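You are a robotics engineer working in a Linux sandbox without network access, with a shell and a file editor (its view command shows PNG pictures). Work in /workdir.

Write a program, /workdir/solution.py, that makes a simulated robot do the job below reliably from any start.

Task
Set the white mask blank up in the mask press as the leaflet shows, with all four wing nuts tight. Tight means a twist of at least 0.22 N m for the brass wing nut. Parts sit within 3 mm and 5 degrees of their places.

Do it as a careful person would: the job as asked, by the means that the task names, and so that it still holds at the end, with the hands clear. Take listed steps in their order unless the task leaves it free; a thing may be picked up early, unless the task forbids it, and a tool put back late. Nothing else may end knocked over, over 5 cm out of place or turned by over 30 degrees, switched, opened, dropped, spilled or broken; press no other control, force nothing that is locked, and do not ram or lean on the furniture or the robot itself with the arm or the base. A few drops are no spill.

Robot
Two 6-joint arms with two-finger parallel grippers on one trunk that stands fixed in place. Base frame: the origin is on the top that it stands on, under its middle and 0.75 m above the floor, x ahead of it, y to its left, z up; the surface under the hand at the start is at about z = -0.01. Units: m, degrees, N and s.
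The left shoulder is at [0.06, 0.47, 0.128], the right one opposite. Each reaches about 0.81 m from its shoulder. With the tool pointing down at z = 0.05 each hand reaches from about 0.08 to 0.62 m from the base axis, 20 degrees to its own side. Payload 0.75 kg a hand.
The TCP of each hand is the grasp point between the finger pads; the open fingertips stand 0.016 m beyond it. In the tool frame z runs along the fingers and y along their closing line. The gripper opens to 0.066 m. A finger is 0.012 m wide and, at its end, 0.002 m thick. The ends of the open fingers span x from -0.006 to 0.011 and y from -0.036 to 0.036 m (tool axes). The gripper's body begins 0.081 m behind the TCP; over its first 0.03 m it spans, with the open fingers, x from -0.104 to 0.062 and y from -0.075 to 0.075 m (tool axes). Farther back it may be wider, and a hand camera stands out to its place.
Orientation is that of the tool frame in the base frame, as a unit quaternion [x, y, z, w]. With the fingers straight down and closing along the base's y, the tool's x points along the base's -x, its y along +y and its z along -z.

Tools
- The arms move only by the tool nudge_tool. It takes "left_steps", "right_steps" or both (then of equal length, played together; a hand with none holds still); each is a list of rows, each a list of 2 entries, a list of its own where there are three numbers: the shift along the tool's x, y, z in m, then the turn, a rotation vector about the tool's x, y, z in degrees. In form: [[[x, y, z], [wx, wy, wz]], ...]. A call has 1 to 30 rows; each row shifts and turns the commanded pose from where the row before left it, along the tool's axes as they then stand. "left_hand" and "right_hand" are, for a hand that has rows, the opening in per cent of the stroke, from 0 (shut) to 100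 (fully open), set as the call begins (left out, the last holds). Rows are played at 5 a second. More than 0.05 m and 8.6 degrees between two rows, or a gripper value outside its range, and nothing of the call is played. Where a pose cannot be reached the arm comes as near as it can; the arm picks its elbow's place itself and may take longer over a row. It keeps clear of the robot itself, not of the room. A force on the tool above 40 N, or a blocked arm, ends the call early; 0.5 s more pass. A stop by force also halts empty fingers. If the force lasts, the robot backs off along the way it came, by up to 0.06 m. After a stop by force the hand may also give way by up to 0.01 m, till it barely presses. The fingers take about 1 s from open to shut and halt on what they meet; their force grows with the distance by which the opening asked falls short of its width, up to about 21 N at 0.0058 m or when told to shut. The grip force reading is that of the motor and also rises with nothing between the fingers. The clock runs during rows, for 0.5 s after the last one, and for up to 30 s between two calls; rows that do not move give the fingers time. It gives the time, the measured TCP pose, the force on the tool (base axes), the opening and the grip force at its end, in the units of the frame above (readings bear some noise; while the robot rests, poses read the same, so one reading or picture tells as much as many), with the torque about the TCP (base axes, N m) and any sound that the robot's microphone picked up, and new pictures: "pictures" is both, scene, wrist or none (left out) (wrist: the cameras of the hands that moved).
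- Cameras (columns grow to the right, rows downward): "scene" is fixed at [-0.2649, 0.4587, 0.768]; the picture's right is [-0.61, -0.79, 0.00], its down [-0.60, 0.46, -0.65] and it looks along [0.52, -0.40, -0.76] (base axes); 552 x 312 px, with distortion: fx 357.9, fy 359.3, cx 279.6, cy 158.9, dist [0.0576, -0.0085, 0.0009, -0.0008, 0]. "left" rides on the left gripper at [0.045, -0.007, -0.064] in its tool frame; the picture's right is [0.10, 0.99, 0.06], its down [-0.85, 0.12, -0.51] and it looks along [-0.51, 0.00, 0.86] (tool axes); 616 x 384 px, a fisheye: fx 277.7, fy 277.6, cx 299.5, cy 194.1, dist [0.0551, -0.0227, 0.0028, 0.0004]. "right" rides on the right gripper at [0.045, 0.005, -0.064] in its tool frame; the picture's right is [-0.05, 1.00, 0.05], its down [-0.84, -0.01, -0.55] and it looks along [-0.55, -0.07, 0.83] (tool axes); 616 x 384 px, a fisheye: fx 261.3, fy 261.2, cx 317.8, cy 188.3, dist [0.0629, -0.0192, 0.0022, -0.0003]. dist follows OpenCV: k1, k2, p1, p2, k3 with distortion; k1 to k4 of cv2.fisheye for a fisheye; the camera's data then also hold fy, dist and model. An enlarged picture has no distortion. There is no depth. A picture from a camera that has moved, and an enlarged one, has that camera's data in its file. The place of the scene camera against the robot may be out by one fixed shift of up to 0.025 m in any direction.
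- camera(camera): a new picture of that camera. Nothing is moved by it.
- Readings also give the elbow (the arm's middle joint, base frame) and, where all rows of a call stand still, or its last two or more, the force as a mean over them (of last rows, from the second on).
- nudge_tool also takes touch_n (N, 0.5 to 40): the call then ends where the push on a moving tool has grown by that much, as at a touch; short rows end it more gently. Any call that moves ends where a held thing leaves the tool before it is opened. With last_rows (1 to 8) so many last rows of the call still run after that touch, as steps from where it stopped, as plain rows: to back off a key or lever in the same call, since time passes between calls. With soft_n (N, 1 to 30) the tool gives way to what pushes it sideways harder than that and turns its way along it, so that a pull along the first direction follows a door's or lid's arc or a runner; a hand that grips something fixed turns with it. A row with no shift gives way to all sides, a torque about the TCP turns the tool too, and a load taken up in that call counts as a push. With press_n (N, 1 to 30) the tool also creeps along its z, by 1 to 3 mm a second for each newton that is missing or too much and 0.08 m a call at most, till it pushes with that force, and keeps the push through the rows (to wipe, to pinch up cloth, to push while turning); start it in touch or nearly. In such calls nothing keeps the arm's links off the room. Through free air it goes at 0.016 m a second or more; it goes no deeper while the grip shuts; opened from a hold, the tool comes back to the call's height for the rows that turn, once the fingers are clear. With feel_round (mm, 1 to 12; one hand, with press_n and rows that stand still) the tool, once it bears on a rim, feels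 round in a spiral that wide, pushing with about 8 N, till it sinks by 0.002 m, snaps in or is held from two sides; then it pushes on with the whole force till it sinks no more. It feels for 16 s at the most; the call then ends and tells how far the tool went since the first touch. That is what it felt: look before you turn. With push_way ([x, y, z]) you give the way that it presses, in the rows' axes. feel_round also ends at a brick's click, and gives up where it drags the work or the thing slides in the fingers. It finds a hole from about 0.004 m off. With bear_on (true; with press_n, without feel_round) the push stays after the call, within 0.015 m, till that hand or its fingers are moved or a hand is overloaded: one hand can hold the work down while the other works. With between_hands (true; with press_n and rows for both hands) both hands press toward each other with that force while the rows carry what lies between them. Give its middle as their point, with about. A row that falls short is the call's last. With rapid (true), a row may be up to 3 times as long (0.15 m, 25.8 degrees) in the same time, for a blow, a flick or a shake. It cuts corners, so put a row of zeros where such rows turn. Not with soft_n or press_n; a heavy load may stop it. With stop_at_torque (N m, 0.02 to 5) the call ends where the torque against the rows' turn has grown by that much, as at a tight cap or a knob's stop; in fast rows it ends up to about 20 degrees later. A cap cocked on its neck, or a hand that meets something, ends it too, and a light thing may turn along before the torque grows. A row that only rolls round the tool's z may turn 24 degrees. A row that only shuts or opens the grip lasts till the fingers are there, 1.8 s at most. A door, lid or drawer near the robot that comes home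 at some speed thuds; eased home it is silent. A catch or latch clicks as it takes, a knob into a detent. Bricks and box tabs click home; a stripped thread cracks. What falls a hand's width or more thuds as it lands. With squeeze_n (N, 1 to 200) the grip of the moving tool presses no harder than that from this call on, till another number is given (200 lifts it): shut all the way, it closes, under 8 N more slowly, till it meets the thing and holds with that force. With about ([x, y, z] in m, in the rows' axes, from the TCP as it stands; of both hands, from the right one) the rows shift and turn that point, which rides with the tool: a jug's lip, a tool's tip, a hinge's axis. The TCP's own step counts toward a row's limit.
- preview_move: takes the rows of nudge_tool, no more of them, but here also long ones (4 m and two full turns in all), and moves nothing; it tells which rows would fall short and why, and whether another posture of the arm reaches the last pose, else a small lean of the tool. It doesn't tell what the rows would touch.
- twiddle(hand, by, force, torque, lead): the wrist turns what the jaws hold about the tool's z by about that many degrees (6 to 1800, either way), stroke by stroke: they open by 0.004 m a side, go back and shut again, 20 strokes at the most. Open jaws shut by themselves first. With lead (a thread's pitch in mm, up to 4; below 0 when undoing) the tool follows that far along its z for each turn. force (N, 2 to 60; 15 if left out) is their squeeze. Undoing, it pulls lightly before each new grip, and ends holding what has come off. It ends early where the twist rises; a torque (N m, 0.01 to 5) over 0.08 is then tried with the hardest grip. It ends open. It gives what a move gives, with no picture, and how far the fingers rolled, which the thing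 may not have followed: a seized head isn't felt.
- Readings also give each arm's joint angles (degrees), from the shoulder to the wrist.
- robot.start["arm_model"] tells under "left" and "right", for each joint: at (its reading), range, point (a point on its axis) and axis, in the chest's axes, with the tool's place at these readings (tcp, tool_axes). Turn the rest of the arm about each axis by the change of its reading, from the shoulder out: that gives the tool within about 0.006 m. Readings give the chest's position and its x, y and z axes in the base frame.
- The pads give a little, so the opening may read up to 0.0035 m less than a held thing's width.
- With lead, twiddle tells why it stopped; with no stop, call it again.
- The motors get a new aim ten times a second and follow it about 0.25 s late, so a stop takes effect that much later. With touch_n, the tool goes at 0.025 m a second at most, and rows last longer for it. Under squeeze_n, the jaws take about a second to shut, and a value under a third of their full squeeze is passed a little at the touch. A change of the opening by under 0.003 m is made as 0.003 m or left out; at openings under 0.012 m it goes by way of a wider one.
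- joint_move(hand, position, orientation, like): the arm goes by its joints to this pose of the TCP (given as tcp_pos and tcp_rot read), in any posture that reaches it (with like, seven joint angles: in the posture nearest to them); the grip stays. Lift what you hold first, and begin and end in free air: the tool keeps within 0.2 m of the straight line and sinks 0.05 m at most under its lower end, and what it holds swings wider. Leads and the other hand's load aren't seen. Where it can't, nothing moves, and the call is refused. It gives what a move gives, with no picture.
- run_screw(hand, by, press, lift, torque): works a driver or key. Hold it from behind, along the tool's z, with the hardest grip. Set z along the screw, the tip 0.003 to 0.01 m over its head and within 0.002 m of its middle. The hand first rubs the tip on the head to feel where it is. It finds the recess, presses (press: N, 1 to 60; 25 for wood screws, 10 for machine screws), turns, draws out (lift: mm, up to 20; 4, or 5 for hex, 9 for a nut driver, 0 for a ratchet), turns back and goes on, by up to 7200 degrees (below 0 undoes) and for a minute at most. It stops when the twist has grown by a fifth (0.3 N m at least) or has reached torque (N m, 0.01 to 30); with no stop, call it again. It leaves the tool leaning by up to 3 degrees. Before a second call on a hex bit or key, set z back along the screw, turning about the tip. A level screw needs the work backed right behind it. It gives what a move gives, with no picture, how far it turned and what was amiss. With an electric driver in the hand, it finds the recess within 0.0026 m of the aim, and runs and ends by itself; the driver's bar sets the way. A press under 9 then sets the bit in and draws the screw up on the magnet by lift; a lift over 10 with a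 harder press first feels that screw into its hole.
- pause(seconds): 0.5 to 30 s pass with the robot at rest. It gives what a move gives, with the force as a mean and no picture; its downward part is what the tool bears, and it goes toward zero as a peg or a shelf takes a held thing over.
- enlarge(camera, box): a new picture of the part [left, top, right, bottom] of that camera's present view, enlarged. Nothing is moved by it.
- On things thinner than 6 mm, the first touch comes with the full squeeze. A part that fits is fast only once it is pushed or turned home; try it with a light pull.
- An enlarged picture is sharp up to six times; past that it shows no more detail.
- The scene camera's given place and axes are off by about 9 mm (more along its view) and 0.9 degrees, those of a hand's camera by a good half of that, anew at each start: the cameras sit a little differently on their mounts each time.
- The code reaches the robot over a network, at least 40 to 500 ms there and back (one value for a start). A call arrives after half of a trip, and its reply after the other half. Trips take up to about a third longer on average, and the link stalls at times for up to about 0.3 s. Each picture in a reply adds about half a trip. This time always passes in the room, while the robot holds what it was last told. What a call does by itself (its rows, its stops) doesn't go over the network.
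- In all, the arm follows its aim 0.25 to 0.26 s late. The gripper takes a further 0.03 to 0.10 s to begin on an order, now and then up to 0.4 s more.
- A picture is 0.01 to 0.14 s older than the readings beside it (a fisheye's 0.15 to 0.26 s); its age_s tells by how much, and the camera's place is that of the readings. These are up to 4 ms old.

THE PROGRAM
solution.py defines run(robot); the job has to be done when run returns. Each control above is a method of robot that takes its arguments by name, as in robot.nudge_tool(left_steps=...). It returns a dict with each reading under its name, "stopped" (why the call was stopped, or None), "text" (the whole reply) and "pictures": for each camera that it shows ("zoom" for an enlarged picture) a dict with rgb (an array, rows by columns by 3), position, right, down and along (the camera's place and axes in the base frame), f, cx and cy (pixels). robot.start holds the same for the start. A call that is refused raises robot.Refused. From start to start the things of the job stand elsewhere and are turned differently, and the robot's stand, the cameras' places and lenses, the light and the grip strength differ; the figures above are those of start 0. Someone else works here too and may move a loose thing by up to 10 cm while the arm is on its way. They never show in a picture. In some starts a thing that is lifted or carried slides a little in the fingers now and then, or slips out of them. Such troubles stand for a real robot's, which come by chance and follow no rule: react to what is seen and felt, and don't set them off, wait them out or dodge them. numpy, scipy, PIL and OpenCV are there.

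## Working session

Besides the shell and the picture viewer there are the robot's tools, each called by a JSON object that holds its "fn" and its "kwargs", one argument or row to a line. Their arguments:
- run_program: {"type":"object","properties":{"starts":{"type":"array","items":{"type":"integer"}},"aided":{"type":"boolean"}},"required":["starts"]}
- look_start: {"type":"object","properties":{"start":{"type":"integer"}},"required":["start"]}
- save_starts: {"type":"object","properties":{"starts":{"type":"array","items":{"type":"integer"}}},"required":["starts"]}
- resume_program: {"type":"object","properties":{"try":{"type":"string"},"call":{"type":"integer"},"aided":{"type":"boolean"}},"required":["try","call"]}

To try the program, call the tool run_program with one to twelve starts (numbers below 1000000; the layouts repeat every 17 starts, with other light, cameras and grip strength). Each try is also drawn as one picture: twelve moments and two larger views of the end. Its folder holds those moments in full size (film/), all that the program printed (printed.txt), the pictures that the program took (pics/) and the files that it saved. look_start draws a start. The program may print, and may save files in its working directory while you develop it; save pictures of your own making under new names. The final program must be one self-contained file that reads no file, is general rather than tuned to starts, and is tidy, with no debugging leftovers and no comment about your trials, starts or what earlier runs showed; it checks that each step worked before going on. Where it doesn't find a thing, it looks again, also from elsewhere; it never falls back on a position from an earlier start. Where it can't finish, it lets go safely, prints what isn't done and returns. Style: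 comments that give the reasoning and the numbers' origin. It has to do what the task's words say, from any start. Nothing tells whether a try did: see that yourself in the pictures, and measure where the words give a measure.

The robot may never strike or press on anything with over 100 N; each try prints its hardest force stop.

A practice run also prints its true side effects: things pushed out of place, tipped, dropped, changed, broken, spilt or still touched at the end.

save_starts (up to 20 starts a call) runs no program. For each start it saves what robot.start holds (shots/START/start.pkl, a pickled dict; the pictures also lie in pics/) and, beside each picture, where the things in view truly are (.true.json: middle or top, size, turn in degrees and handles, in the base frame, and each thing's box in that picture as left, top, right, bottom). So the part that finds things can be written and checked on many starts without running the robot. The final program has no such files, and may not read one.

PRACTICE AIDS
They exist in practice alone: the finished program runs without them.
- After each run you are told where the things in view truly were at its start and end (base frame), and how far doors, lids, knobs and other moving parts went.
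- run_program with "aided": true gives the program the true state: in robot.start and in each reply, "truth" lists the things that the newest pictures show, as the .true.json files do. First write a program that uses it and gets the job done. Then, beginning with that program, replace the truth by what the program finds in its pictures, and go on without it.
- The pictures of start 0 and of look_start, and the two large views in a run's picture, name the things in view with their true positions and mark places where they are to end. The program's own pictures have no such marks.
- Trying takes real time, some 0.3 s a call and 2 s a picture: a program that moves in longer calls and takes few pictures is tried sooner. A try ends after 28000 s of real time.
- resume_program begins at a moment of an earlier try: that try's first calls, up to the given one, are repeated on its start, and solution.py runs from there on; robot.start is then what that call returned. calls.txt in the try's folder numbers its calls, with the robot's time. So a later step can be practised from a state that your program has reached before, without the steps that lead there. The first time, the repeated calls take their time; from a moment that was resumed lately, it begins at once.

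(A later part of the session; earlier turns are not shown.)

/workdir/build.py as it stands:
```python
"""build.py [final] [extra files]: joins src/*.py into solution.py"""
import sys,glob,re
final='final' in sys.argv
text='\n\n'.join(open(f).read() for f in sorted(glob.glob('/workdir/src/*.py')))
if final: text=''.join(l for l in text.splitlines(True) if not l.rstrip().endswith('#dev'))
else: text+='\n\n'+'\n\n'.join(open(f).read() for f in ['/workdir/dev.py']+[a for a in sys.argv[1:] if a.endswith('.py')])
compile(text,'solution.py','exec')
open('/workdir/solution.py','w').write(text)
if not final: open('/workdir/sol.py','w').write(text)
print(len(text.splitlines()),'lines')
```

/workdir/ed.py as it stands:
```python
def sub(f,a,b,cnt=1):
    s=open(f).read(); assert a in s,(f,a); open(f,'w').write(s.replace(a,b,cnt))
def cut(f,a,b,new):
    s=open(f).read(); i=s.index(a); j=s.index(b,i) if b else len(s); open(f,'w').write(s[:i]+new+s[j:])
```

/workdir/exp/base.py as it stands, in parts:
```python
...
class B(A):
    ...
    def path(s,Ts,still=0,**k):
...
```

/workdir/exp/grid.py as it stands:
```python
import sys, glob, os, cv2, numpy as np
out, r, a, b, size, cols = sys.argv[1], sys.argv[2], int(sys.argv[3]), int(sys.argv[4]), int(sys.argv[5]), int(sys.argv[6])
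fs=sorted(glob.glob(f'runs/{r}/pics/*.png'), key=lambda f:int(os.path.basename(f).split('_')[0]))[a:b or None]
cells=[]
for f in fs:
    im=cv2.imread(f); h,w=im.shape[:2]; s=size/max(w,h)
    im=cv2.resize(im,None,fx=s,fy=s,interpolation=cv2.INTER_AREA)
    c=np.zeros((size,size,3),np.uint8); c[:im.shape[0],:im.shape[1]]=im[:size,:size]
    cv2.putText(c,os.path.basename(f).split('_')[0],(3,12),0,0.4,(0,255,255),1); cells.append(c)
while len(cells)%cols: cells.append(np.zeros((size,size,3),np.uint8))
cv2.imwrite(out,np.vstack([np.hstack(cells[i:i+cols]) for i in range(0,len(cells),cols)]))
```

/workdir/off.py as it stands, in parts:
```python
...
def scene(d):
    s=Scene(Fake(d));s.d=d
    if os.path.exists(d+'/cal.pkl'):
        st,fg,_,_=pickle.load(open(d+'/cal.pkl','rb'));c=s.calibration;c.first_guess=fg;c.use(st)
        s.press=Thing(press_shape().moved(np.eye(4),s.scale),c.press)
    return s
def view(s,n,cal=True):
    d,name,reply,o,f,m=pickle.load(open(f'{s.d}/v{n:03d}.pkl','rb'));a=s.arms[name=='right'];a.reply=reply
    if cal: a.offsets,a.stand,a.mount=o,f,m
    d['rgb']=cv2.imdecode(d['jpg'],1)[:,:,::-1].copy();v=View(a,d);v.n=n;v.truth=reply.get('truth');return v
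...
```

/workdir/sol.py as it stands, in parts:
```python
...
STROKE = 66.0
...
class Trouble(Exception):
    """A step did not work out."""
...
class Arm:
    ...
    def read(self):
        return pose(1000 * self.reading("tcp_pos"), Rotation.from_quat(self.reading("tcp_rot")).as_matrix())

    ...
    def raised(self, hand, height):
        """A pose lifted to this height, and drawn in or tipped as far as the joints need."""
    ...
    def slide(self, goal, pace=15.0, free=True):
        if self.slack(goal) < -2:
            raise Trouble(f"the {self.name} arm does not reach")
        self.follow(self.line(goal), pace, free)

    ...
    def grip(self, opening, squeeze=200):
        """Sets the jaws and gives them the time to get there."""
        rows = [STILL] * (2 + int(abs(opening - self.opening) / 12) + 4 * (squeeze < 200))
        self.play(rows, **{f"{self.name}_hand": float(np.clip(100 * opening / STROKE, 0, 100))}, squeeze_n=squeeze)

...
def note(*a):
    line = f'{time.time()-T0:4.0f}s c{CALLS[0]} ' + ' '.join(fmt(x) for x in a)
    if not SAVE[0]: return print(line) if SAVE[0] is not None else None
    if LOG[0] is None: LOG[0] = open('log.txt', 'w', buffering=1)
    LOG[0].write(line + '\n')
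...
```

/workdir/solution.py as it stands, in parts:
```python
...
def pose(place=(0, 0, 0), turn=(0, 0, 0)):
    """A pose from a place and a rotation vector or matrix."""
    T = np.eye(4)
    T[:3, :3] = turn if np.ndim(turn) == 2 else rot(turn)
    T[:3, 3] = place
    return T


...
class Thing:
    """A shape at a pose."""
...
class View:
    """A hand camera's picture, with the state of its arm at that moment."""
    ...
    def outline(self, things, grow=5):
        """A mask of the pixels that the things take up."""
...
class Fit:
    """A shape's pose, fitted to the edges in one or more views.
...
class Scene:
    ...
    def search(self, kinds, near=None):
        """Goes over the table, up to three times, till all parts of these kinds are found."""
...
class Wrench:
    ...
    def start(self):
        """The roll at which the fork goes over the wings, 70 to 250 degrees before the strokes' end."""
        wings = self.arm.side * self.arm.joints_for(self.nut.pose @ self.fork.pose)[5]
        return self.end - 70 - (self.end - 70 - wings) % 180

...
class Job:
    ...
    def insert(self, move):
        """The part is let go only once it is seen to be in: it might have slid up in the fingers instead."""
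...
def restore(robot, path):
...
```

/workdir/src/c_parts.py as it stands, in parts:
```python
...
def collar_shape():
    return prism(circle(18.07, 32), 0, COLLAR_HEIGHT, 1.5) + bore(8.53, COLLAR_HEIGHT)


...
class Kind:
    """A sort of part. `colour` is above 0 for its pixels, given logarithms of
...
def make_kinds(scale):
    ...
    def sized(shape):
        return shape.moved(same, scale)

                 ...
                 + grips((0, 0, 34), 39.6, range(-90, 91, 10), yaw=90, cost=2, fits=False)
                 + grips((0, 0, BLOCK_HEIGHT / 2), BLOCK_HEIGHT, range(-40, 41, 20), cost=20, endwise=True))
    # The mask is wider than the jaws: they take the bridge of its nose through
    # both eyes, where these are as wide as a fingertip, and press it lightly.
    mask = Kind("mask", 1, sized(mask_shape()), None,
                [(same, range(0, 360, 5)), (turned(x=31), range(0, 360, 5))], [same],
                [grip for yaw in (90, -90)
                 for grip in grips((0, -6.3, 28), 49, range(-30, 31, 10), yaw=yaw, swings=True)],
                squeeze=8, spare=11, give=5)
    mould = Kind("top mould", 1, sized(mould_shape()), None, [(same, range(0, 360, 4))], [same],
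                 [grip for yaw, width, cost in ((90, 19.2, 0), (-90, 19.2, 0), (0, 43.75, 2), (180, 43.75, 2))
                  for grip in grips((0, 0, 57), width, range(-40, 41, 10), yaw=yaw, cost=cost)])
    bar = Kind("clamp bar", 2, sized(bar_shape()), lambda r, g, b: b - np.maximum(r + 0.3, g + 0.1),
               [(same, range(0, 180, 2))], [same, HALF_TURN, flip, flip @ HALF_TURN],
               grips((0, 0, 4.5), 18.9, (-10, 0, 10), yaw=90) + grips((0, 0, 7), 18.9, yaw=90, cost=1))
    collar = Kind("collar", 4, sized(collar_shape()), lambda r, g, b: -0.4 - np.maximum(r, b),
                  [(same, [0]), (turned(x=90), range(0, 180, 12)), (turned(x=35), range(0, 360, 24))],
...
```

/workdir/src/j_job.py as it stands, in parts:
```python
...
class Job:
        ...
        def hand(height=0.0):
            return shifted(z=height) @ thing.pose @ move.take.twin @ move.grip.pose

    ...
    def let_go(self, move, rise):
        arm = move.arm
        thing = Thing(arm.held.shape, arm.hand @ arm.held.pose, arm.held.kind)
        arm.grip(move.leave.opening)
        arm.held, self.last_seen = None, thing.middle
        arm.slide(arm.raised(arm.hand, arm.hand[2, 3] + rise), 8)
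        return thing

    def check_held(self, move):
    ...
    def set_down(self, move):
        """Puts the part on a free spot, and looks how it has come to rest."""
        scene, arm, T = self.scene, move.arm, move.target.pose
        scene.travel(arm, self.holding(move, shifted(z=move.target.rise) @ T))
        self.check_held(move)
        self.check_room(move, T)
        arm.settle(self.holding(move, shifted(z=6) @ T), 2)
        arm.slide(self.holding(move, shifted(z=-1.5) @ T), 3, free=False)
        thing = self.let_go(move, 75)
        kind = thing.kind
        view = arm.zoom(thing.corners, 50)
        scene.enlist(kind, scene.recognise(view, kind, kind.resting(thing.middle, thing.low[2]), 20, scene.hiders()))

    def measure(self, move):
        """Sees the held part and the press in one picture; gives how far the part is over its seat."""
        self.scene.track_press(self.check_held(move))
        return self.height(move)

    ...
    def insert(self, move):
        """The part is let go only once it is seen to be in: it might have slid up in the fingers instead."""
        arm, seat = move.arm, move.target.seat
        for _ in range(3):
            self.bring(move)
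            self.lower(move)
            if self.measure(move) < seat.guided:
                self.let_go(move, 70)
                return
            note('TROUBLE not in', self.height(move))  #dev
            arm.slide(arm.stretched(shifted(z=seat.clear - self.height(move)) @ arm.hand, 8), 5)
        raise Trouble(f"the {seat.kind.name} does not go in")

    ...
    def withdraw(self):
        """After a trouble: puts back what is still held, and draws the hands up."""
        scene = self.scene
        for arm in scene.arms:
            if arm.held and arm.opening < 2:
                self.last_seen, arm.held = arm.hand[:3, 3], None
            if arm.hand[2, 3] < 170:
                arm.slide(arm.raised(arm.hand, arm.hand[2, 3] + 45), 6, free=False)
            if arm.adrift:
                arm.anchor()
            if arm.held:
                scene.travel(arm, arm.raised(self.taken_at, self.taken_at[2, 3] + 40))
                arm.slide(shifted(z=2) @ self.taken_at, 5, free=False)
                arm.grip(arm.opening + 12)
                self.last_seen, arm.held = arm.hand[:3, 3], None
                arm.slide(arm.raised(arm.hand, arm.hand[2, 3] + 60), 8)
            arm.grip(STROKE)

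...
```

```bash
cd /workdir && f=$(ls dev.py src/*dev* exp/dev.py 2>/dev/null | head -1); echo $f; grep -n -A28 "^def show" $f | cut -c1-170; grep -n "^def " $f; awk '/^def match_edges/,/^class Fit/' src/d_vision.py; ls exp | tr '\n' ' '
```

```text
dev.py
21:def show(tag, view, shape, fit, others=()):
22-    note(f'v{view.n} {tag} {view.arm.name[0]} score {fit.score:.2f} n {fit.count}', ps(fit.pose))
23-    if SAVE[0]: cv2.imwrite(f'o{view.n:03d}_{tag}.jpg', overlay(view, shape, fit.pose, others))
24-_vinit = View.__init__
25-def vinit(self, arm, picture):
26-    _vinit(self, arm, picture); self.n = NV[0]; NV[0] += 1
27-    if SAVE[0]:
28-        d = {k: v for k, v in picture.items() if k != 'rgb'}
29-        d['jpg'] = cv2.imencode('.jpg', picture['rgb'][:, :, ::-1], [cv2.IMWRITE_JPEG_QUALITY, 97, cv2.IMWRITE_JPEG_SAMPLING_FACTOR, cv2.IMWRITE_JPEG_SAMPLING_FACTOR_4
30-        pickle.dump((d, arm.name, {k: v for k, v in arm.reply.items() if k != 'pictures'}, arm.offsets, arm.stand, arm.mount), open(f'v{self.n:03d}.pkl', 'wb'))
31-View.__init__ = vinit
32-def report_calibration(scene):
33-    c = scene.calibration
34-    for a, x in zip(scene.arms, c.state[:36].reshape(2, 3, 6)): note('CAL', a.name, *x)
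35-    note('CAL scale', f'{c.scale:.4f}', ps(c.press), 'strain', c.strain.round(1))
36-    if SAVE[0]: pickle.dump((c.state, c.first_guess, None, [(s[0].name, *s[1:]) for s in c.sightings]), open('cal.pkl', 'wb'))
37-class Spy:
38-    def __init__(s, robot):
39-        s._r = robot; s.start = robot.start; s.Refused = robot.Refused
40-        st = dict(robot.start); st['pictures'] = {k: v for k, v in st['pictures'].items() if k != 'scene'}
41-        pickle.dump(st, open('start.pkl', 'wb'))
42-    def __getattr__(s, name):
43-        def call(**k):
44-            r = getattr(s._r, name)(**k); CALLS[0] += 1
45-            for t in r.get('truth') or []: TRUTH[t['name'], tuple(t['centre'])] = t
46-            if 'sound' in r['text'].lower() or 'heard' in r['text'].lower(): note('SOUND', [l for l in r['text'].split('\n') if 'sound' in l.lower() or 'heard' in l.lo
47-            return r
48-        return call
49-def devrun(fn):
5:def fmt(a):
9:def note(*a):
14:def ps(T): return f'{T[:3,3].round(1)} yaw {heading(T[:3,0]):.1f} tilt {tilt(T):.1f}'
15:def overlay(view, shape, T, others=(), im=None, col=(0, 255, 0)):
21:def show(tag, view, shape, fit, others=()):
25:def vinit(self, arm, picture):
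32:def report_calibration(scene):
49:def devrun(fn):
56:def compare(scene):
64:def checkpoint(job):
72:def restore(robot, path):
def match_edges(view, edges, M, reach):
    """Looks across each edge (M: shape in camera) for a near, strong step in
    colour; gives its pixel, the direction looked along and a weight."""
    points = apply(M, edges[:, 0])
    pixels = view.pixels(points)
    along = unit(view.pixels(points + 0.1 * edges[:, 1] @ M[:3, :3].T) - pixels)
    across = along[:, ::-1] * [1, -1]
    offsets = np.arange(-reach - 2, reach + 3.0)
    lines = pixels[:, None] + offsets[:, None] * across[:, None]
    profile = sum(cv2.remap(view.image, (lines + side * along[:, None]).astype(np.float32), None,
                            cv2.INTER_LINEAR, borderMode=cv2.BORDER_REPLICATE) for side in (-1.5, 0, 1.5)) / 3
    step = norm(profile[:, 2:] - profile[:, :-2], axis=2)
    before, here, after, offsets = step[:, :-2], step[:, 1:-1], step[:, 2:], offsets[2:-2]
    peak = (here >= after) & (here > before)
    best = np.arange(len(edges)), (peak * here ** 2 / (here ** 2 + 0.01) * np.exp(-(offsets / reach) ** 2)).argmax(1)
    fine = (0.5 * (before - after) / (before - 2 * here + after - 1e-9))[best].clip(-0.5, 0.5)
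    weight = peak[best] * np.clip((here[best] - 0.03) / 0.08, 0, 1)
    return pixels + (offsets[best[1]] + fine)[:, None] * across, across, weight


class Fit:
asm.py bard.py base.py blobs.py e1.py e2.py e3.py e4.py events.py grid.py keep.py keep2.py lastpics.py mos.py nuth.py nuth2.py nw.py plans.py pole.py pole2.py pole3.py pole4.py pole5.py seat.py st1.py strips.py why.py x1.py x10.py x11.py x2.py x20.py x21.py x22.py x23.py x24.py x25.py x26.py x3.py x4.py x5.py x6.py x7.py x8.py x9.py 
```

```bash
cd /workdir && sed -n 64,90p dev.py | cut -c1-200; cat exp/nuth2.py | head -30 | cut -c1-200; grep -n "tint" src/*.py | cut -c1-170; cat runs/0{4[0-7]}_start*/log.txt 2>/dev/null | head -0; for k in lar nut ock bar; do echo $k; cat runs/04[0-7]_start*/log.txt | grep -A1 "rec_$k" | grep -B1 -E "examine|no longer" | grep "rec_$k" | sed -E 's/.* score ([0-9]\.[0-9]).*/\1/' | sort | uniq -c | tr '\n' ' '; echo; done
```

```text
def checkpoint(job):
    """all that is needed to go on from this call with resume_program"""
    s = job.scene; c = s.calibration; K = lambda t: t and (s.kinds.index(t.kind), t.pose)
    d = dict(arms=[dict(given_mount=a.given_mount, command=a.command, trim=a.trim, tint=a.tint) for a in s.arms], held=[K(a.held) for a in s.arms],
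             cal={k: v for k, v in vars(c).items() if k not in ('arms', 'sightings')}, sightings=[(x[0].name, *x[1:]) for x in c.sightings], scale=s.scale, press=s.press.pose,
             leaflet=(s.leaflet.shape.edges, s.leaflet.shape.solids, s.leaflet.pose), board=(s.board.shape.edges, s.board.shape.solids, s.board.pose),
             loose=[K(t) for t in s.loose], fitted=[K(t) for t in s.fitted], start=pickle.load(open('start.pkl', 'rb')), calls=CALLS[0])
    pickle.dump(d, open(f'cp{CALLS[0]}.pkl', 'wb')); note('CHECKPOINT', CALLS[0])
def restore(robot, path):
    d = pickle.load(open(path, 'rb')); now = robot.start; robot.start = d['start']; job = Job(robot); s = job.scene; c = s.calibration; CALLS[0] = d['calls']
    if SAVE[0]: pickle.dump(d['start'], open('start.pkl', 'wb'))
    c.scale = d['scale']; s.kinds = make_kinds(s.scale); K = lambda x: x and Thing(s.kinds[x[0]].shape, x[1], s.kinds[x[0]])
    for a, x, h in zip(s.arms, d['arms'], d['held']): vars(a).update(x); a.held = K(h)
    vars(c).update(d['cal']); c.sightings = [(s.arms[x[0] == 'right'], *x[1:]) for x in d['sightings']]; c.use(c.state)
    s.press = Thing(press_shape().moved(np.eye(4), s.scale), d['press']); s.unknown = []
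    s.leaflet, s.board = (Thing(Shape([d[k][0]], d[k][1]), d[k][2]) for k in ('leaflet', 'board'))
    s.loose, s.fitted = [K(x) for x in d['loose']], [K(x) for x in d['fitted']]
    if SAVE[0]:
        r = robot.pause(seconds=0.5)
        for a in s.arms: a.reply = r
    return job
import re,sys,numpy as np
for d in sys.argv[1:]:
    nuts=[]
    for l in open(f'runs/{d}/log.txt'):
        m=re.search(r' nut ([lr]) score \S+ n \d+ \[(.*?)\]',l)
        if m:
            p=np.array(m.group(2).split(),float)
            cur=next((n for n in nuts if np.linalg.norm(n[0]-p)<40),None)
            if cur is None: cur=[p,[],m.group(1)];nuts.append(cur)
            cur[1].append(p[2])
    for n in nuts: print(d,n[2],n[0][:2].round(),n[1][:2],n[1][-7:])
src/d_vision.py:38:        """Red, green and blue without the camera's tint; the picture's middle brightness counts as 0."""
src/d_vision.py:39:        even = cv2.GaussianBlur(self.image, (0, 0), self.focus[0] / 900) - self.arm.tint.astype(np.float32)
src/e_arm.py:52:        self.tint = np.zeros(3)        # how its camera shows white
src/g_scene.py:151:        arm.tint = np.median([white - white[1] for white in whites], 0)
src/g_scene.py:300:            warmth[better] = ((view.image[y, x] - view.arm.tint) @ (1, 0, -1))[better]
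lar
      2 0.0       1 0.2       5 0.5       3 0.6       2 0.7       6 0.8      99 0.9 
nut
      1 0.0       1 0.7      64 0.8      50 0.9 
ock
      2 0.7      19 0.8      44 0.9 
bar
     60 0.9 
```

```bash
cd /workdir && cat > exp/colour.py <<'E'
# every collar recognition of the logged runs: edge score, colour share, darkness
import sys, re, glob, pickle, types, numpy as np, cv2
sys.path.insert(0,'/workdir')
import solution as S
from solution import *
S.SAVE[0]=False; S.note=lambda *a:None
def load(run, job, n):
    d,name,reply,off,stand,mount=pickle.load(open(f'{run}/v{n:03d}.pkl','rb'))
    arm=job.scene.arms[name=='right']; arm.reply=reply; arm.offsets,arm.stand,arm.mount=off,stand,mount
    d['rgb']=cv2.imdecode(d['jpg'],1)[:,:,::-1]
    return View(arm,d)
if __name__=='__main__':
  out=[]
  for run in sorted(glob.glob('runs/04[0-7]_start*')):
    cps=sorted(glob.glob(run+'/cp*.pkl'),key=lambda f:int(re.findall(r'cp(\d+)',f)[0]))
    if not cps: continue
    try: job=S.restore(types.SimpleNamespace(start=None,Refused=Exception),cps[0])
    except Exception as e: continue
    kind=job.scene.kinds[4]
    for l in open(run+'/log.txt'):
        m=re.search(r' v(\d+) rec_lar\S* [lr] score (\S+) n \d+ \[(.*?)\] yaw (\S+) tilt (\S+)',l)
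        if not m or float(m[5])>6: continue
        v=load(run,job,int(m[1])); T=pose(np.array(m[3].split(),float))
        fit=Fit([v],kind.shape,T,2*kind.cell,(10,10,4,8,8,10))
        inside=v.outline([Thing(kind.shape,fit.pose)],0)&~v.outline([v.fingers])
        if not inside.any(): continue
        c=kind.colour(*v.channels)[inside]
        out.append((run[5:],int(m[1]),float(m[2]),round(fit.score,2),*[round((c>t).mean(),2) for t in (0,-0.1,-0.2)],round(float(np.median(c)),2)))
  pickle.dump(out,open('/tmp/col.pkl','wb'))
  print(len(out), np.percentile([o[-1] for o in out if o[3]>0.8],[0,2,5,25,50,75,100]))
  for o in sorted(out,key=lambda o:-o[3]):
    if o[2]<0.78: print(*o)
E
./py exp/colour.py 2>&1 | tail -50
```

```text
226 [-0.9  -0.8  -0.72 -0.53 -0.45 -0.41  0.39]
047_start107 113 0.59 0.98 0.0 0.06 0.07 -0.37
040_start39 97 0.56 0.97 0.0 0.0 0.05 -0.39
040_start39 115 0.67 0.97 0.02 0.05 0.06 -0.4
040_start42 109 0.61 0.97 0.0 0.0 0.0 -0.47
041_start46 94 0.66 0.97 0.0 0.0 0.0 -0.61
044_start56 26 0.69 0.97 0.09 0.11 0.15 -0.43
044_start59 25 0.61 0.97 0.08 0.12 0.19 -0.63
047_start107 98 0.51 0.96 0.0 0.03 0.1 -0.4
040_start42 24 0.62 0.93 0.02 0.04 0.08 -0.48
040_start42 105 0.54 0.91 0.0 0.0 0.0 -0.45
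044_start58 108 0.53 0.9 0.0 0.0 0.0 -0.45
041_start43 126 0.22 0.22 1.0 1.0 1.0 0.41
040_start48 110 0.0 0.06 0.0 0.01 0.08 -0.36
047_start107 102 0.0 0.02 0.0 0.0 0.0 -0.42
```

```bash
cd /workdir && grep -n -A12 "def outline" src/d_vision.py; sed -i 's/\[inside\]/[inside.astype(bool)]/' exp/colour.py; ./py exp/colour.py 2>&1 | tail -20; grep -n -B2 -A22 "def candidates\|def blobs\|\.colour(" src/g_scene.py | sed -n 28,110p | cut -c1-150
```

```text
65:    def outline(self, things, grow=5):
66-        """A mask of the pixels that the things take up."""
67-        mask = np.zeros(self.rgb.shape[:2], np.uint8)
68-        for thing in things:
69-            for solid in thing.shape.solids:
70-                corners = self.project(apply(thing.pose, solid)).clip(-5000, 5000)
71-                cv2.fillConvexPoly(mask, cv2.convexHull(corners.astype(np.int32)), 1)
72-        return cv2.dilate(mask, np.ones((2 * grow + 1,) * 2, np.uint8))
73-
74-
75-def showing(shape, T, eye, others=(), most=600):
76-    """The edges of a shape at pose T that can be seen from the eye."""
77-    own_eye = apply(inv(T), eye)
226 [-0.18 -0.05  0.    0.12  0.2   0.31  0.53]
047_start107 113 0.59 0.98 0.4 0.42 0.93 -0.15
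040_start39 97 0.56 0.97 0.38 0.83 0.99 -0.05
040_start39 115 0.67 0.97 0.46 0.47 0.65 -0.18
040_start42 109 0.61 0.97 0.42 0.85 0.99 -0.02
041_start46 94 0.66 0.97 0.45 0.98 0.99 -0.01
044_start56 26 0.69 0.97 0.47 0.95 0.98 -0.01
044_start59 25 0.61 0.97 0.41 0.88 0.97 -0.06
047_start107 98 0.51 0.96 0.35 0.88 0.99 -0.05
040_start42 24 0.62 0.93 0.45 0.96 0.99 -0.01
040_start42 105 0.54 0.91 0.4 0.56 0.99 -0.09
044_start58 108 0.53 0.9 0.38 0.98 1.0 -0.01
041_start43 126 0.22 0.22 0.68 0.69 0.7 0.15
040_start48 110 0.0 0.06 0.01 0.01 0.05 -0.28
047_start107 102 0.0 0.02 0.0 0.0 0.0 -0.38
207-        cell = max(kind.cell, reach / 55)
208-        fits = []
209-        for _, T in sweep(view, kind.shape, poses, reach, cell):
210-            if len(fits) < 4 and all(apart(T, fit.pose)[1] > 14 for fit in fits):
211-                for off in (5 * cell, 2 * kind.cell):
212-                    fit = Fit([view], kind.shape, T, off, (10, 10, 4, 8, 8, 10), others)
213-                    T = fit.pose
--
225-            return in_sight
226-        inside = view.outline([Thing(kind.shape, fit.pose)], 0) & ~view.outline([view.fingers])
227:        return in_sight * min(1, 1.5 * (inside & (kind.colour(*view.channels) > 0)).sum() / max(1, inside.sum()))
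228-
229-    def enlist(self, kind, fit):
230-        """Notes a part that was found, unless it is known already."""
231-        if fit:
232-            thing = Thing(kind.shape, fit.pose, kind)
233-            if all(norm(thing.middle - other.middle) > 14 for other in self.hiders() if other.kind is kind):
234-                self.loose.append(thing)
235-                note('FOUND', kind.name, thing.middle, ps(thing.pose))  #dev
236-
237-    def scan(self, view, spot, thorough):
238-        """Looks through a wide picture round a spot for the parts that are missing."""
239-        for kind in sorted(filter(self.missing, self.kinds), key=lambda kind: -kind.shape.radius):
240-            shape, reach = kind.shape, 8 + 0.35 * kind.shape.radius
241-            if kind.colour:
242-                guesses = [kind.resting(place, place[2] - 0.8 * shape.middle[2]) for place in self.blobs(view, kind)]
243-                hints = [sweep(view, shape, poses, reach, 2 * kind.cell)[0] for poses in guesses]
244-            else:                      # white and wood tell nothing here
245-                hints = sweep(view, shape, kind.resting(spot, self.level - 2), 170, 3.0)[:1]
246-            note('hints', kind.name, [h[0] for h in hints])  #dev
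247-            for score, T in sorted(hints, key=lambda hint: -hint[0])[:6]:
248-                if self.missing(kind) and score > (0.4 if thorough else 0.7 if kind.round else 0.5):
249-                    hint = Thing(shape, T)
```

```bash
cd /workdir && grep -n -A22 "def blobs" src/g_scene.py | cut -c1-150; awk '/^class Kind/,/^def make_kinds/' src/c_parts.py | head -32; awk '/^def make_kinds/,0' src/c_parts.py | sed -n '1,12p;28,50p'; sed -n 1,30p src/j_job.py | head -8; grep -n -i -E "bar" runs/047_start111/log.txt | grep -E "PLAN|SEATED" | cut -c1-150; ./py exp/grid.py /tmp/g111b.png 046_start111 86 98 310 6
```

```text
182:    def blobs(self, view, kind):
183-        """The places of patches with a kind's colour and about its size.
184-        Stricter bounds on the colour part a thing from shadows round it."""
185-        eye, sizes = view.camera[:3, 3], np.sort(np.ptp(kind.shape.corners, axis=0))
186-        known = view.outline([view.fingers, *(thing for thing in self.hiders() if thing.kind is kind)], 2)
187-        # Dark lines and the shadows along edges are thinner than a collar.
188-        thinnest = cv2.getStructuringElement(cv2.MORPH_ELLIPSE, (6, 6) if kind.round else (1, 1))
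189-        found = []
190-        for bound in (0, 0.12, 0.24, 0.36, 0.48):
191-            mask = cv2.morphologyEx((kind.colour(*view.channels) > bound) & ~known, cv2.MORPH_CLOSE, np.ones((3, 3)))
192-            _, _, stats, centres = cv2.connectedComponentsWithStats(cv2.morphologyEx(mask, cv2.MORPH_OPEN, thinnest))
193-            for (*_, width, height, area), centre in zip(stats[1:], centres[1:]):
194-                if area > 15 and view.covers(centre, 14) and view.ray(centre)[2] < -0.75:
195-                    place = self.landing(view, centre, kind.shape.middle[2] * 0.8)
196-                    pixel = norm(place - eye) / view.focus[0]
197-                    oddity = (abs(math.log(area * pixel ** 2 / (0.8 * sizes[0] * sizes[2])))
198-                              + max(0, max(width, height) * pixel / kind.shape.radius - 2.4))
199-                    if oddity < 1.9 and not any(t.hides(place[None], eye, -1) for t in (self.leaflet, *self.fixtures)):
200-                        found.append((oddity, place))
201-        places = [place for _, place in sorted(found, key=lambda item: item[0])]
202-        return [place for k, place in enumerate(places)
203-                if all(norm(place - better) > 0.3 * kind.shape.radius + 6 for better in places[:k])]
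204-
class Kind:
    """A sort of part. `colour` is above 0 for its pixels, given logarithms of
    red, green and blue; `rests` are the ways it may lie, each with the angles to
    try; `twins` are the turns that leave it the same. The jaws open `spare` mm
    wider than it is; it still goes home if it is tipped by `give` degrees."""

    def __init__(self, name, count, shape, colour, rests, twins, grips, squeeze=200, spare=12, give=0):
        self.name, self.count, self.shape, self.colour, self.rests = name, count, shape, colour, rests
        self.twins, self.round = [about(shape.middle, twin[:3, :3]) for twin in twins], len(twins) > 10
        self.grips = sorted(grips, key=lambda grip: grip.cost)
        self.squeeze, self.spare, self.give = squeeze, spare, give
        self.cell = float(np.clip(shape.radius / 45, 0.45, 1.5))     # mm, for sweeps

    def resting(self, place, floor):
        """The poses that it may have on a floor, with its middle over a place."""
        return [standing(self.shape, turned(z=yaw) @ rest, place, floor) for rest, yaws in self.rests for yaw in yaws]


def make_kinds(scale):
def make_kinds(scale):
    """The six sorts of part, in the leaflet's order. The odd angles among their
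    rests are those of the other faces of their hulls on which they can lie."""
    same, flip = np.eye(4), turned(x=180)
    leans = range(-60, 61, 10)

    def sized(shape):
        return shape.moved(same, scale)

    def grips(point, width, pitches=leans, **more):
        return [Grip(np.multiply(point, scale), width * scale, pitch=pitch, **more) for pitch in pitches]

                 [grip for yaw, width, cost in ((90, 19.2, 0), (-90, 19.2, 0), (0, 43.75, 2), (180, 43.75, 2))
                  for grip in grips((0, 0, 57), width, range(-40, 41, 10), yaw=yaw, cost=cost)])
    bar = Kind("clamp bar", 2, sized(bar_shape()), lambda r, g, b: b - np.maximum(r + 0.3, g + 0.1),
               [(same, range(0, 180, 2))], [same, HALF_TURN, flip, flip @ HALF_TURN],
               grips((0, 0, 4.5), 18.9, (-10, 0, 10), yaw=90) + grips((0, 0, 7), 18.9, yaw=90, cost=1))
    collar = Kind("collar", 4, sized(collar_shape()), lambda r, g, b: -0.4 - np.maximum(r, b),
                  [(same, [0]), (turned(x=90), range(0, 180, 12)), (turned(x=35), range(0, 360, 24))],
                  [turned(z=yaw) @ side for yaw in range(0, 360, 15) for side in (same, flip)],
                  grips((0, 0, 4.5), 18.07) + grips((0, 0, 7), 18.07, cost=1)
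                  + grips((0, -2, COLLAR_HEIGHT / 2), COLLAR_HEIGHT, [0], cost=20, endwise=True))
    nut = Kind("wing nut", 4, sized(nut_shape()), lambda r, g, b: g - b - np.maximum(0.36, r - g + 0.1),
               [(same, range(0, 180, 8)), (turned(x=121), range(0, 360, 10)), (turned(y=37), range(0, 360, 12))],
               [same, HALF_TURN],
               grips((0, 0, 14), WINGSPAN, yaw=90, pinch=(3, 0, 7))
               + grips((0, 0, 13), WINGSPAN, yaw=90, cost=2)
               + [grip for side in (1, -1) for grip in grips((0, 0, 11.5), WINGSPAN, side * np.arange(60, 151, 10),
                                                             yaw=90, pinch=(4 + 2 * side, 0, 13), fits=False)]
               + [grip for yaw in (-20, 0, 20) for grip in grips((0, 0, 7), 17.06, yaw=yaw, cost=1)])
    return block, mask, mould, bar, collar, nut
# ---------------------------------------------------------------------------
# The job.
# ---------------------------------------------------------------------------

class Seat:
    """A part's place on the press. Heights are over that place: at `entry` the
    part first meets what guides it, at `release` the fingers let go, and from
    `clear` up it may move sideways. Only in the last `touch` mm may the fingers
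219: 315s c271 PLAN clamp bar right 1.36 from [ 218. -281.   14.] to [263.8 -75.6  88.5] yaw -83.7 tilt 0.1 seat w 18.66 lean 0.00 0.71 0.66
260: 373s c311 SEATED clamp bar [-0.32  0.31 -0.8   0.99 -0.2  -0.19] 0.98
262: 375s c319 PLAN clamp bar right 8.36 from [ 129. -291.   10.] to [247.5  73.7  88.4] yaw -83.8 tilt 0.1 seat w 18.66 lean 10.00 5.97 1.27
299: 427s c355 SEATED clamp bar [-1.02  0.44 -0.15  1.22  1.82 -0.29] 0.90
```

View /tmp/g111b.png

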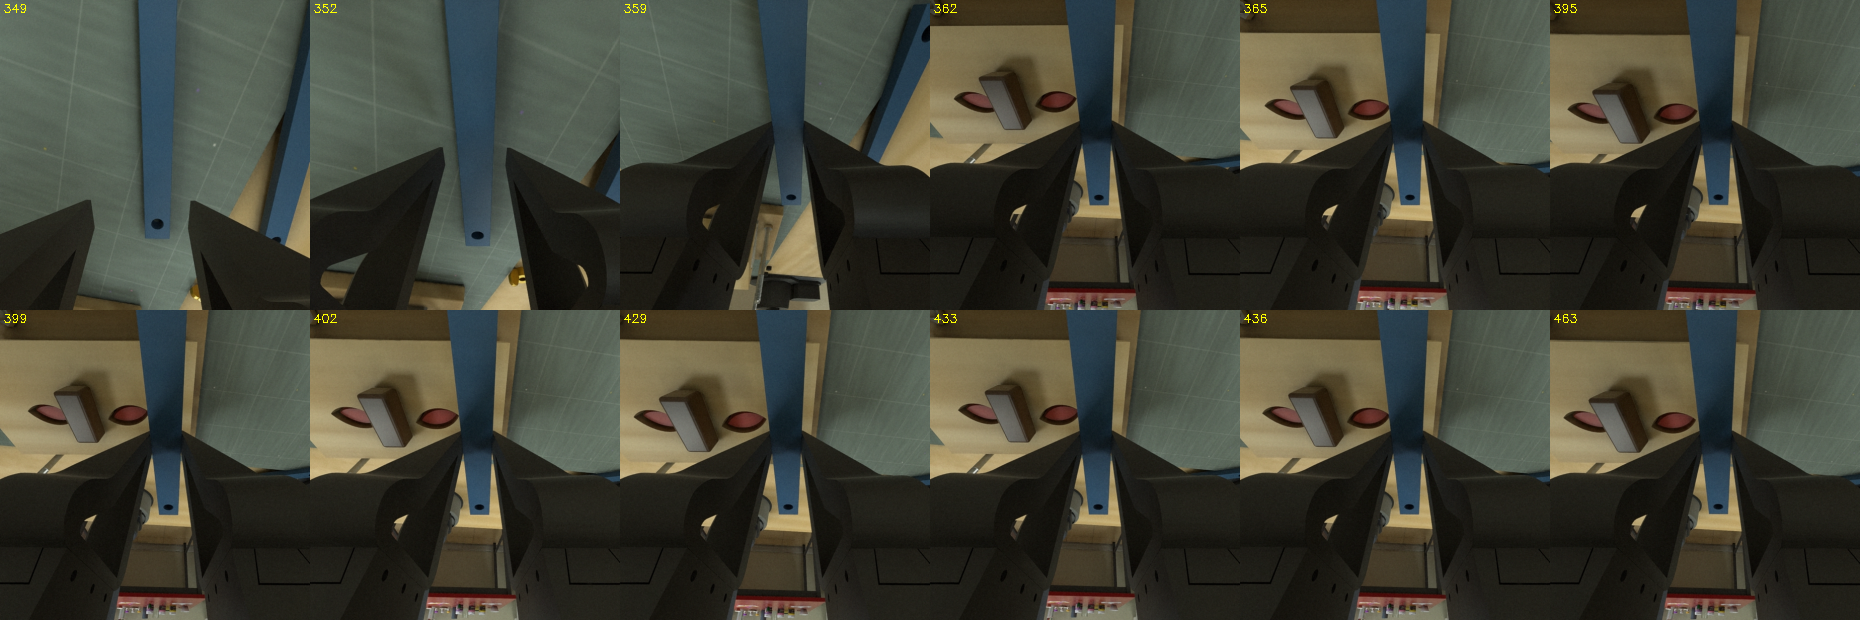

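```bash
cd /workdir && cat > exp/colour2.py <<'E'
import sys; sys.path.insert(0,'/workdir/exp')
from colour import *
res={'lar':[], 'nut':[]}
for run in sorted(glob.glob('runs/04[0-7]_start*')):
    cps=sorted(glob.glob(run+'/cp*.pkl'),key=lambda f:int(re.findall(r'cp(\d+)',f)[0]))
    if not cps: continue
    try: job=S.restore(types.SimpleNamespace(start=None,Refused=Exception),cps[0])
    except Exception as e: continue
    kind=job.scene.kinds[4]
    for l in open(run+'/log.txt'):
        m=re.search(r' v(\d+) rec_(lar|nut)\S* [lr] score (\S+) n \d+ \[(.*?)\] yaw (\S+) tilt (\S+)',l)
        if not m or float(m[6])>6 or float(m[3])<0.5: continue
        v=load(run,job,int(m[1])); T=pose(np.array(m[4].split(),float))
        fit=Fit([v],kind.shape,T,2*kind.cell,(10,10,4,8,8,10))
        inside=(v.outline([Thing(kind.shape,fit.pose)],0)&~v.outline([v.fingers])).astype(bool)
        if not inside.any(): continue
        r,g,b=[c[inside] for c in v.channels]
        old=-0.4-np.maximum(r,b); new=-0.4-np.maximum(r,b)-2*np.maximum(r-b-0.3,0)
        sc=lambda c:fit.score*min(1,1.5*c.mean())
        res[m[2]].append((fit.score,np.median(r-b),sc(old>0),sc(old>-0.2),sc(new>0),sc(new>-0.2)))
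np.set_printoptions(precision=2,suppress=True)
for k,a in res.items(): print(k,len(a),'edge r-b old old.2 new new.2'); print(np.percentile(a,[0,2,10,50,90,98,100],axis=0))
E
./py exp/colour2.py 2>&1 | tail -20; echo; cat runs/04[0-7]_start*/log.txt | grep -E "TROUBLE" | sed -E 's/^ *[0-9]+s c[0-9]+ //; s/ [-0-9.]+$//' | sort | uniq -c | sort -rn | head -20; grep -n "enlarge" runs/046_start112/calls.txt | sed -n 48,60p | tr '\n' ';'; ls runs/046_start112/pics | grep png | sort -n | sed -n 1,68p | grep -v zoom | tr '\n' ' '
```

```text
lar 223 edge r-b old old.2 new new.2
[[ 0.85 -0.14  0.51  0.85  0.51  0.85]
 [ 0.89 -0.13  0.6   0.89  0.6   0.89]
 [ 0.93 -0.12  0.91  0.93  0.91  0.93]
 [ 0.97 -0.08  0.97  0.97  0.97  0.97]
 [ 0.99 -0.04  0.99  0.99  0.99  0.99]
 [ 0.99 -0.01  0.99  0.99  0.99  0.99]
 [ 0.99  0.04  0.99  0.99  0.99  0.99]]
nut 215 edge r-b old old.2 new new.2
[[0.46 0.31 0.03 0.13 0.   0.  ]
 [0.66 0.68 0.1  0.25 0.01 0.02]
 [0.77 0.73 0.18 0.39 0.04 0.07]
 [0.84 0.86 0.35 0.55 0.2  0.27]
 [0.9  1.03 0.53 0.8  0.37 0.43]
 [0.92 1.12 0.61 0.88 0.41 0.46]
 [0.97 1.2  0.86 0.91 0.45 0.5 ]]

      9 TROUBLE the collar is no longer where it was
      9 TROUBLE a wing nut is not seen on its stud
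      8 TROUBLE not in
      2 TROUBLE the right arm was stopped
      2 TROUBLE the press is no longer where it was
      2 TROUBLE the mask is no longer where it was
      2 TROUBLE the left arm was stopped
      2 TROUBLE the left arm has no clear way
      1 TROUBLE the wing nut is no longer where it was
      1 TROUBLE the right arm does not reach
      1 TROUBLE the left arm does not reach
      1 TROUBLE the fingers did not get round the mask
      1 TROUBLE the eye block has slipped
      1 TROUBLE the eye block does not go in
      1 TROUBLE the collar is not held properly
      1 TROUBLE the clamp bar does not go in
245:245 384.7 s enlarge;248:248 389.5 s enlarge;261:261 414.4 s enlarge;264:264 422.6 s enlarge;268:268 427.3 s enlarge;277:277 439.6 s enlarge;282:282 448.4 s enlarge;285:285 453.0 s enlarge;288:288 461.4 s enlarge;293:293 474.4 s enlarge;297:297 481.1 s enlarge;301:301 488.0 s enlarge;306:306 499.4 s enlarge;000_left.png 000_right.png 000_scene.png 010_right.png 071_left.png 073_left.png 081_left.png 102_left.png 104_left.png 108_right.png 113_right.png 120_right.png 124_right.png 
```

```bash
cd /workdir && grep -l "not seen on its stud" runs/04[0-7]_start*/log.txt; grep "enlarge" runs/046_start112/calls.txt | sed -n 61,66p | tr '\n' ';'; cat > exp/rel.py <<'E'
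STILL=[[0,0,0],[0,0,0]]
def run(robot):
    print('w', robot.start['left_width'], robot.start['left_tcp_pos'])
    r=robot.nudge_tool(left_steps=[STILL]*3,left_hand=100,squeeze_n=200,pictures='wrist'); print(r['left_width'])
    r=robot.nudge_tool(left_steps=[[[0,0,-0.008],[0,0,0]]]*10+[STILL],pictures='wrist'); print(r['left_tcp_pos'])
    r=robot.nudge_tool(left_steps=[STILL]*11,left_hand=0,squeeze_n=8,pictures='wrist'); print(r['left_width'])
E
cp exp/rel.py solution.py
```

```text
runs/041_start50/log.txt
runs/044_start65/log.txt
310 505.9 s enlarge;315 516.2 s enlarge;319 522.9 s enlarge;324 533.0 s enlarge;328 539.7 s enlarge;331 544.4 s enlarge;
```

{"fn": "resume_program", "kwargs": {
  "try": "046_start112",
  "call": 277
}}

```text
start 112: the program ran to its end; ended at 454 s after 3 calls; force stops 0; side effects: none; picture: runs/048_start112/film.png
truly, at the start (base frame, m): mask press middle [0.285, -0.023, 0.06], turned -83.0 degrees; red eye block middle [0.247, 0.186, 0.03], turned 145.0 degrees; red eye block middle [0.118, 0.242, 0.005], turned 107.0 degrees; white mask blank middle [0.406, 0.278, 0.023], turned 6.0 degrees; wooden top mould middle [0.389, -0.269, 0.04], turned 101.0 degrees; blue clamp bar middle [0.292, -0.314, 0.011], turned -174.0 degrees; blue clamp bar middle [0.214, -0.303, 0.011], turned -1.0 degrees; black collar middle [0.196, 0.191, 0.01], turned -118.0 degrees; black collar middle [0.318, 0.355, 0.01], turned 88.0 degrees; black collar middle [0.227, 0.326, 0.01], turned -69.0 degrees; black collar middle [0.264, 0.379, 0.001], turned -13.0 degrees; brass wing nut middle [0.164, 0.371, 0.006], turned 17.0 degrees; brass wing nut middle [0.22, 0.275, 0.015], turned -164.0 degrees; brass wing nut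 middle [0.285, 0.222, 0.015], turned -153.0 degrees; brass wing nut middle [0.291, -0.18, 0.015], turned 114.0 degrees; press project board middle [0.307, -0.027, 0.001], turned -84.0 degrees
truly, at the end (base frame, m): mask press middle [0.285, -0.024, 0.06], turned -83.0 degrees; red eye block middle [0.276, 0.013, 0.049], turned 87.0 degrees; red eye block middle [0.286, -0.06, 0.049], turned -72.0 degrees; white mask blank middle [0.289, -0.022, 0.052], turned -83.0 degrees; wooden top mould middle [0.389, -0.269, 0.04], turned 101.0 degrees; blue clamp bar middle [0.292, -0.314, 0.011], turned -174.0 degrees; blue clamp bar middle [0.214, -0.303, 0.011], turned -1.0 degrees; black collar middle [0.196, 0.191, 0.01], turned -118.0 degrees; black collar middle [0.318, 0.355, 0.01], turned 88.0 degrees; black collar middle [0.227, 0.326, 0.01], turned -69.0 degrees; black collar middle [0.264, 0.379, 0.001], turned -13.0 degrees; brass wing nut middle [0.164, 0.371, 0.006], turned 17.0 degrees; brass wing nut middle [0.22, 0.275, 0.015], turned -164.0 degrees; brass wing nut middle [0.285, 0.222, 0.015], turned -153.0 degrees; brass wing nut middle [0.291, -0.18, 0.015], turned 114.0 degrees; press project board middle [0.307, -0.027, 0.001], turned -84.0 degrees
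w 0.0508 [0.2755, -0.0324, 0.091]
0.0648
[0.2821, -0.0275, 0.1597]
0.0
```

{"fn": "resume_program", "kwargs": {
  "try": "046_start112",
  "call": 280
}}

```text
start 112: the program ran to its end; ended at 460 s after 3 calls; force stops 0; side effects: none; picture: runs/049_start112/film.png
truly, at the start (base frame, m): mask press middle [0.285, -0.023, 0.06], turned -83.0 degrees; red eye block middle [0.247, 0.186, 0.03], turned 145.0 degrees; red eye block middle [0.118, 0.242, 0.005], turned 107.0 degrees; white mask blank middle [0.406, 0.278, 0.023], turned 6.0 degrees; wooden top mould middle [0.389, -0.269, 0.04], turned 101.0 degrees; blue clamp bar middle [0.292, -0.314, 0.011], turned -174.0 degrees; blue clamp bar middle [0.214, -0.303, 0.011], turned -1.0 degrees; black collar middle [0.196, 0.191, 0.01], turned -118.0 degrees; black collar middle [0.318, 0.355, 0.01], turned 88.0 degrees; black collar middle [0.227, 0.326, 0.01], turned -69.0 degrees; black collar middle [0.264, 0.379, 0.001], turned -13.0 degrees; brass wing nut middle [0.164, 0.371, 0.006], turned 17.0 degrees; brass wing nut middle [0.22, 0.275, 0.015], turned -164.0 degrees; brass wing nut middle [0.285, 0.222, 0.015], turned -153.0 degrees; brass wing nut middle [0.291, -0.18, 0.015], turned 114.0 degrees; press project board middle [0.307, -0.027, 0.001], turned -84.0 degrees
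truly, at the end (base frame, m): mask press middle [0.285, -0.024, 0.06], turned -83.0 degrees; red eye block middle [0.276, 0.013, 0.049], turned 86.0 degrees; red eye block middle [0.286, -0.06, 0.049], turned -73.0 degrees; white mask blank middle [0.292, -0.01, 0.068], turned -77.0 degrees; wooden top mould middle [0.389, -0.269, 0.04], turned 101.0 degrees; blue clamp bar middle [0.292, -0.314, 0.011], turned -174.0 degrees; blue clamp bar middle [0.214, -0.303, 0.011], turned -1.0 degrees; black collar middle [0.196, 0.191, 0.01], turned -118.0 degrees; black collar middle [0.318, 0.355, 0.01], turned 88.0 degrees; black collar middle [0.227, 0.326, 0.01], turned -69.0 degrees; black collar middle [0.264, 0.379, 0.001], turned -13.0 degrees; brass wing nut middle [0.164, 0.371, 0.006], turned 17.0 degrees; brass wing nut middle [0.22, 0.275, 0.015], turned -164.0 degrees; brass wing nut middle [0.285, 0.222, 0.015], turned -153.0 degrees; brass wing nut middle [0.291, -0.18, 0.015], turned 114.0 degrees; press project board middle [0.307, -0.027, 0.001], turned -84.0 degrees
w 0.0598 [0.2622, -0.0181, 0.2063]
0.0659
[0.2541, 0.0014, 0.2905]
0.0007
```

```bash
cd /workdir && cat > /tmp/e1.py <<'E'
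import sys; sys.path.insert(0,'/workdir')
from ed import *
import os; os.chdir('/workdir')
def rep(f,a,b):
    s=open(f).read(); assert s.count(a)==1,(f,a,s.count(a)); open(f,'w').write(s.replace(a,b))
P='src/c_parts.py'
rep(P,'''    """A sort of part. `colour` is above 0 for its pixels, given logarithms of
    red, green and blue; `rests` are the ways it may lie, each with the angles to
    try; `twins` are the turns that leave it the same. The jaws open `spare` mm
    wider than it is; it still goes home if it is tipped by `give` degrees."""

    def __init__(self, name, count, shape, colour, rests, twins, grips, squeeze=200, spare=12, give=0):
''','''    """A sort of part. `colour` is above 0 for its pixels, given logarithms of
    red, green and blue, though its lit faces may fall short by `sheen`; `rests`
    are the ways it may lie, each with the angles to try; `twins` are the turns
    that leave it the same. The jaws open `spare` mm wider than it is; it still
    goes home if it is tipped by `give` degrees. One that `snags` has the
    fingertips in holes, and may hang on them, cocked, when they open."""

    def __init__(self, name, count, shape, colour, rests, twins, grips,
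                 squeeze=200, spare=12, give=0, sheen=0, snags=False):
''')
rep(P,"self.squeeze, self.spare, self.give = squeeze, spare, give","self.squeeze, self.spare, self.give, self.sheen, self.snags = squeeze, spare, give, sheen, snags")
rep(P,"squeeze=8, spare=11, give=5)","squeeze=8, spare=11, give=5, snags=True)")
rep(P,'''    collar = Kind("collar", 4, sized(collar_shape()), lambda r, g, b: -0.4 - np.maximum(r, b),
''','''    # A nut's hub has nearly a collar's edges and may be as dark, but is never as grey.
    collar = Kind("collar", 4, sized(collar_shape()),
                  lambda r, g, b: -0.4 - np.maximum(r, b) - 2 * np.maximum(r - b - 0.3, 0),
''')
rep(P,"[0], cost=20, endwise=True))","[0], cost=20, endwise=True), sheen=0.2)")
rep('src/g_scene.py','''        return in_sight * min(1, 1.5 * (inside & (kind.colour(*view.channels) > 0)).sum() / max(1, inside.sum()))
''','''        coloured = inside & (kind.colour(*view.channels) > -kind.sheen)
        return in_sight * min(1, 1.5 * coloured.sum() / max(1, inside.sum()))
''')
J='src/j_job.py'
rep(J,'''        arm = move.arm
        thing = Thing(arm.held.shape, arm.hand @ arm.held.pose, arm.held.kind)
        arm.grip(move.leave.opening)
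        arm.held, self.last_seen = None, thing.middle
        arm.slide(arm.raised(arm.hand, arm.hand[2, 3] + rise), 8)
        return thing
''','''        """Opens the jaws and draws them up; gives the part as it was left, or None if it has come along."""
        arm, held, kind = move.arm, move.arm.held, move.source.kind
        thing = Thing(held.shape, arm.hand @ held.pose, kind)
        arm.grip(STROKE if kind.snags else move.leave.opening)     # the mask's eyes widen outward
        arm.held, self.last_seen = None, thing.middle
        arm.slide(arm.raised(arm.hand, arm.hand[2, 3] + rise), 8)
        if kind.snags:                 # if it hangs on, shutting the jaws both tells so and takes it again
            arm.grip(0, kind.squeeze)
            if arm.opening > move.grip.width - 8:
                note('TROUBLE snagged', arm.opening)  #dev
                arm.held = held
                return None
            arm.grip(STROKE)
        return thing
''')
rep(J,'''        thing = self.let_go(move, 75)
        kind = thing.kind
''','''        if not (thing := self.let_go(move, 75)):
            raise Trouble(f"the {kind.name} hangs on the fingers")
''')
rep(J,"        scene, arm, T = self.scene, move.arm, move.target.pose\n","        scene, arm, kind, T = self.scene, move.arm, move.source.kind, move.target.pose\n")
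rep(J,'''            if self.measure(move) < seat.guided:
                self.let_go(move, 70)
                return
''','''            if self.measure(move) < seat.guided and self.let_go(move, 70):
                return
''')
rep(J,"                arm.grip(arm.opening + 12)\n","                arm.grip(STROKE if arm.held.kind.snags else arm.opening + 12)\n")
E
python3 /tmp/e1.py && grep -n "__len__\|__bool__" src/*.py; grep -n "let_go" src/*.py | cut -c1-120; grep -B3 -A6 "not seen on its stud" runs/044_start65/log.txt | cut -c1-140
cat > exp/x27.py <<'E'
# from the hanging state: do shutting jaws take the mask again?
def x27(robot):
    r=robot.nudge_tool(left_steps=[STILL]*11,left_hand=0,squeeze_n=8,pictures='wrist'); print(r['left_width'], r['stopped'])
run = x27
E
python3 build.py exp/x27.py
```

```text
src/j_job.py:115:    def let_go(self, move, rise):
src/j_job.py:151:        if not (thing := self.let_go(move, 75)):
src/j_job.py:195:            if self.measure(move) < seat.guided and self.let_go(move, 70):
3343s c1717 settle 5 [-0.23  0.6  -0.12]
3459s c1735 v293 nut r score 0.50 n 153 [ 311.8 -129.4   94.7] yaw -152.3 tilt 0.2
3459s c1735   nut at [  8.5  -10.65  -8.41] off 31.11
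3459s c1735 TROUBLE a wing nut is not seen on its stud
3483s c1742 v294 whole l score 0.69 n 290 [246.2 -59.    3.8] yaw -90.1 tilt 0.2
3483s c1742 v294 press l score 0.82 n 183 [246.4 -58.4   4.4] yaw -90.2 tilt 0.2
3483s c1742   press moved [ 7.69 -5.56  0.   -0.    0.   -3.63]
3491s c1747 v295 whole r score 0.72 n 256 [246.8 -59.3   3.6] yaw -90.2 tilt 0.3
3491s c1747 v295 press r score 0.76 n 97 [247.1 -58.9   4.3] yaw -90.2 tilt 0.3
3491s c1747   press moved [ 0.56  0.65  0.   -0.   -0.    0.03]
2189 lines
```

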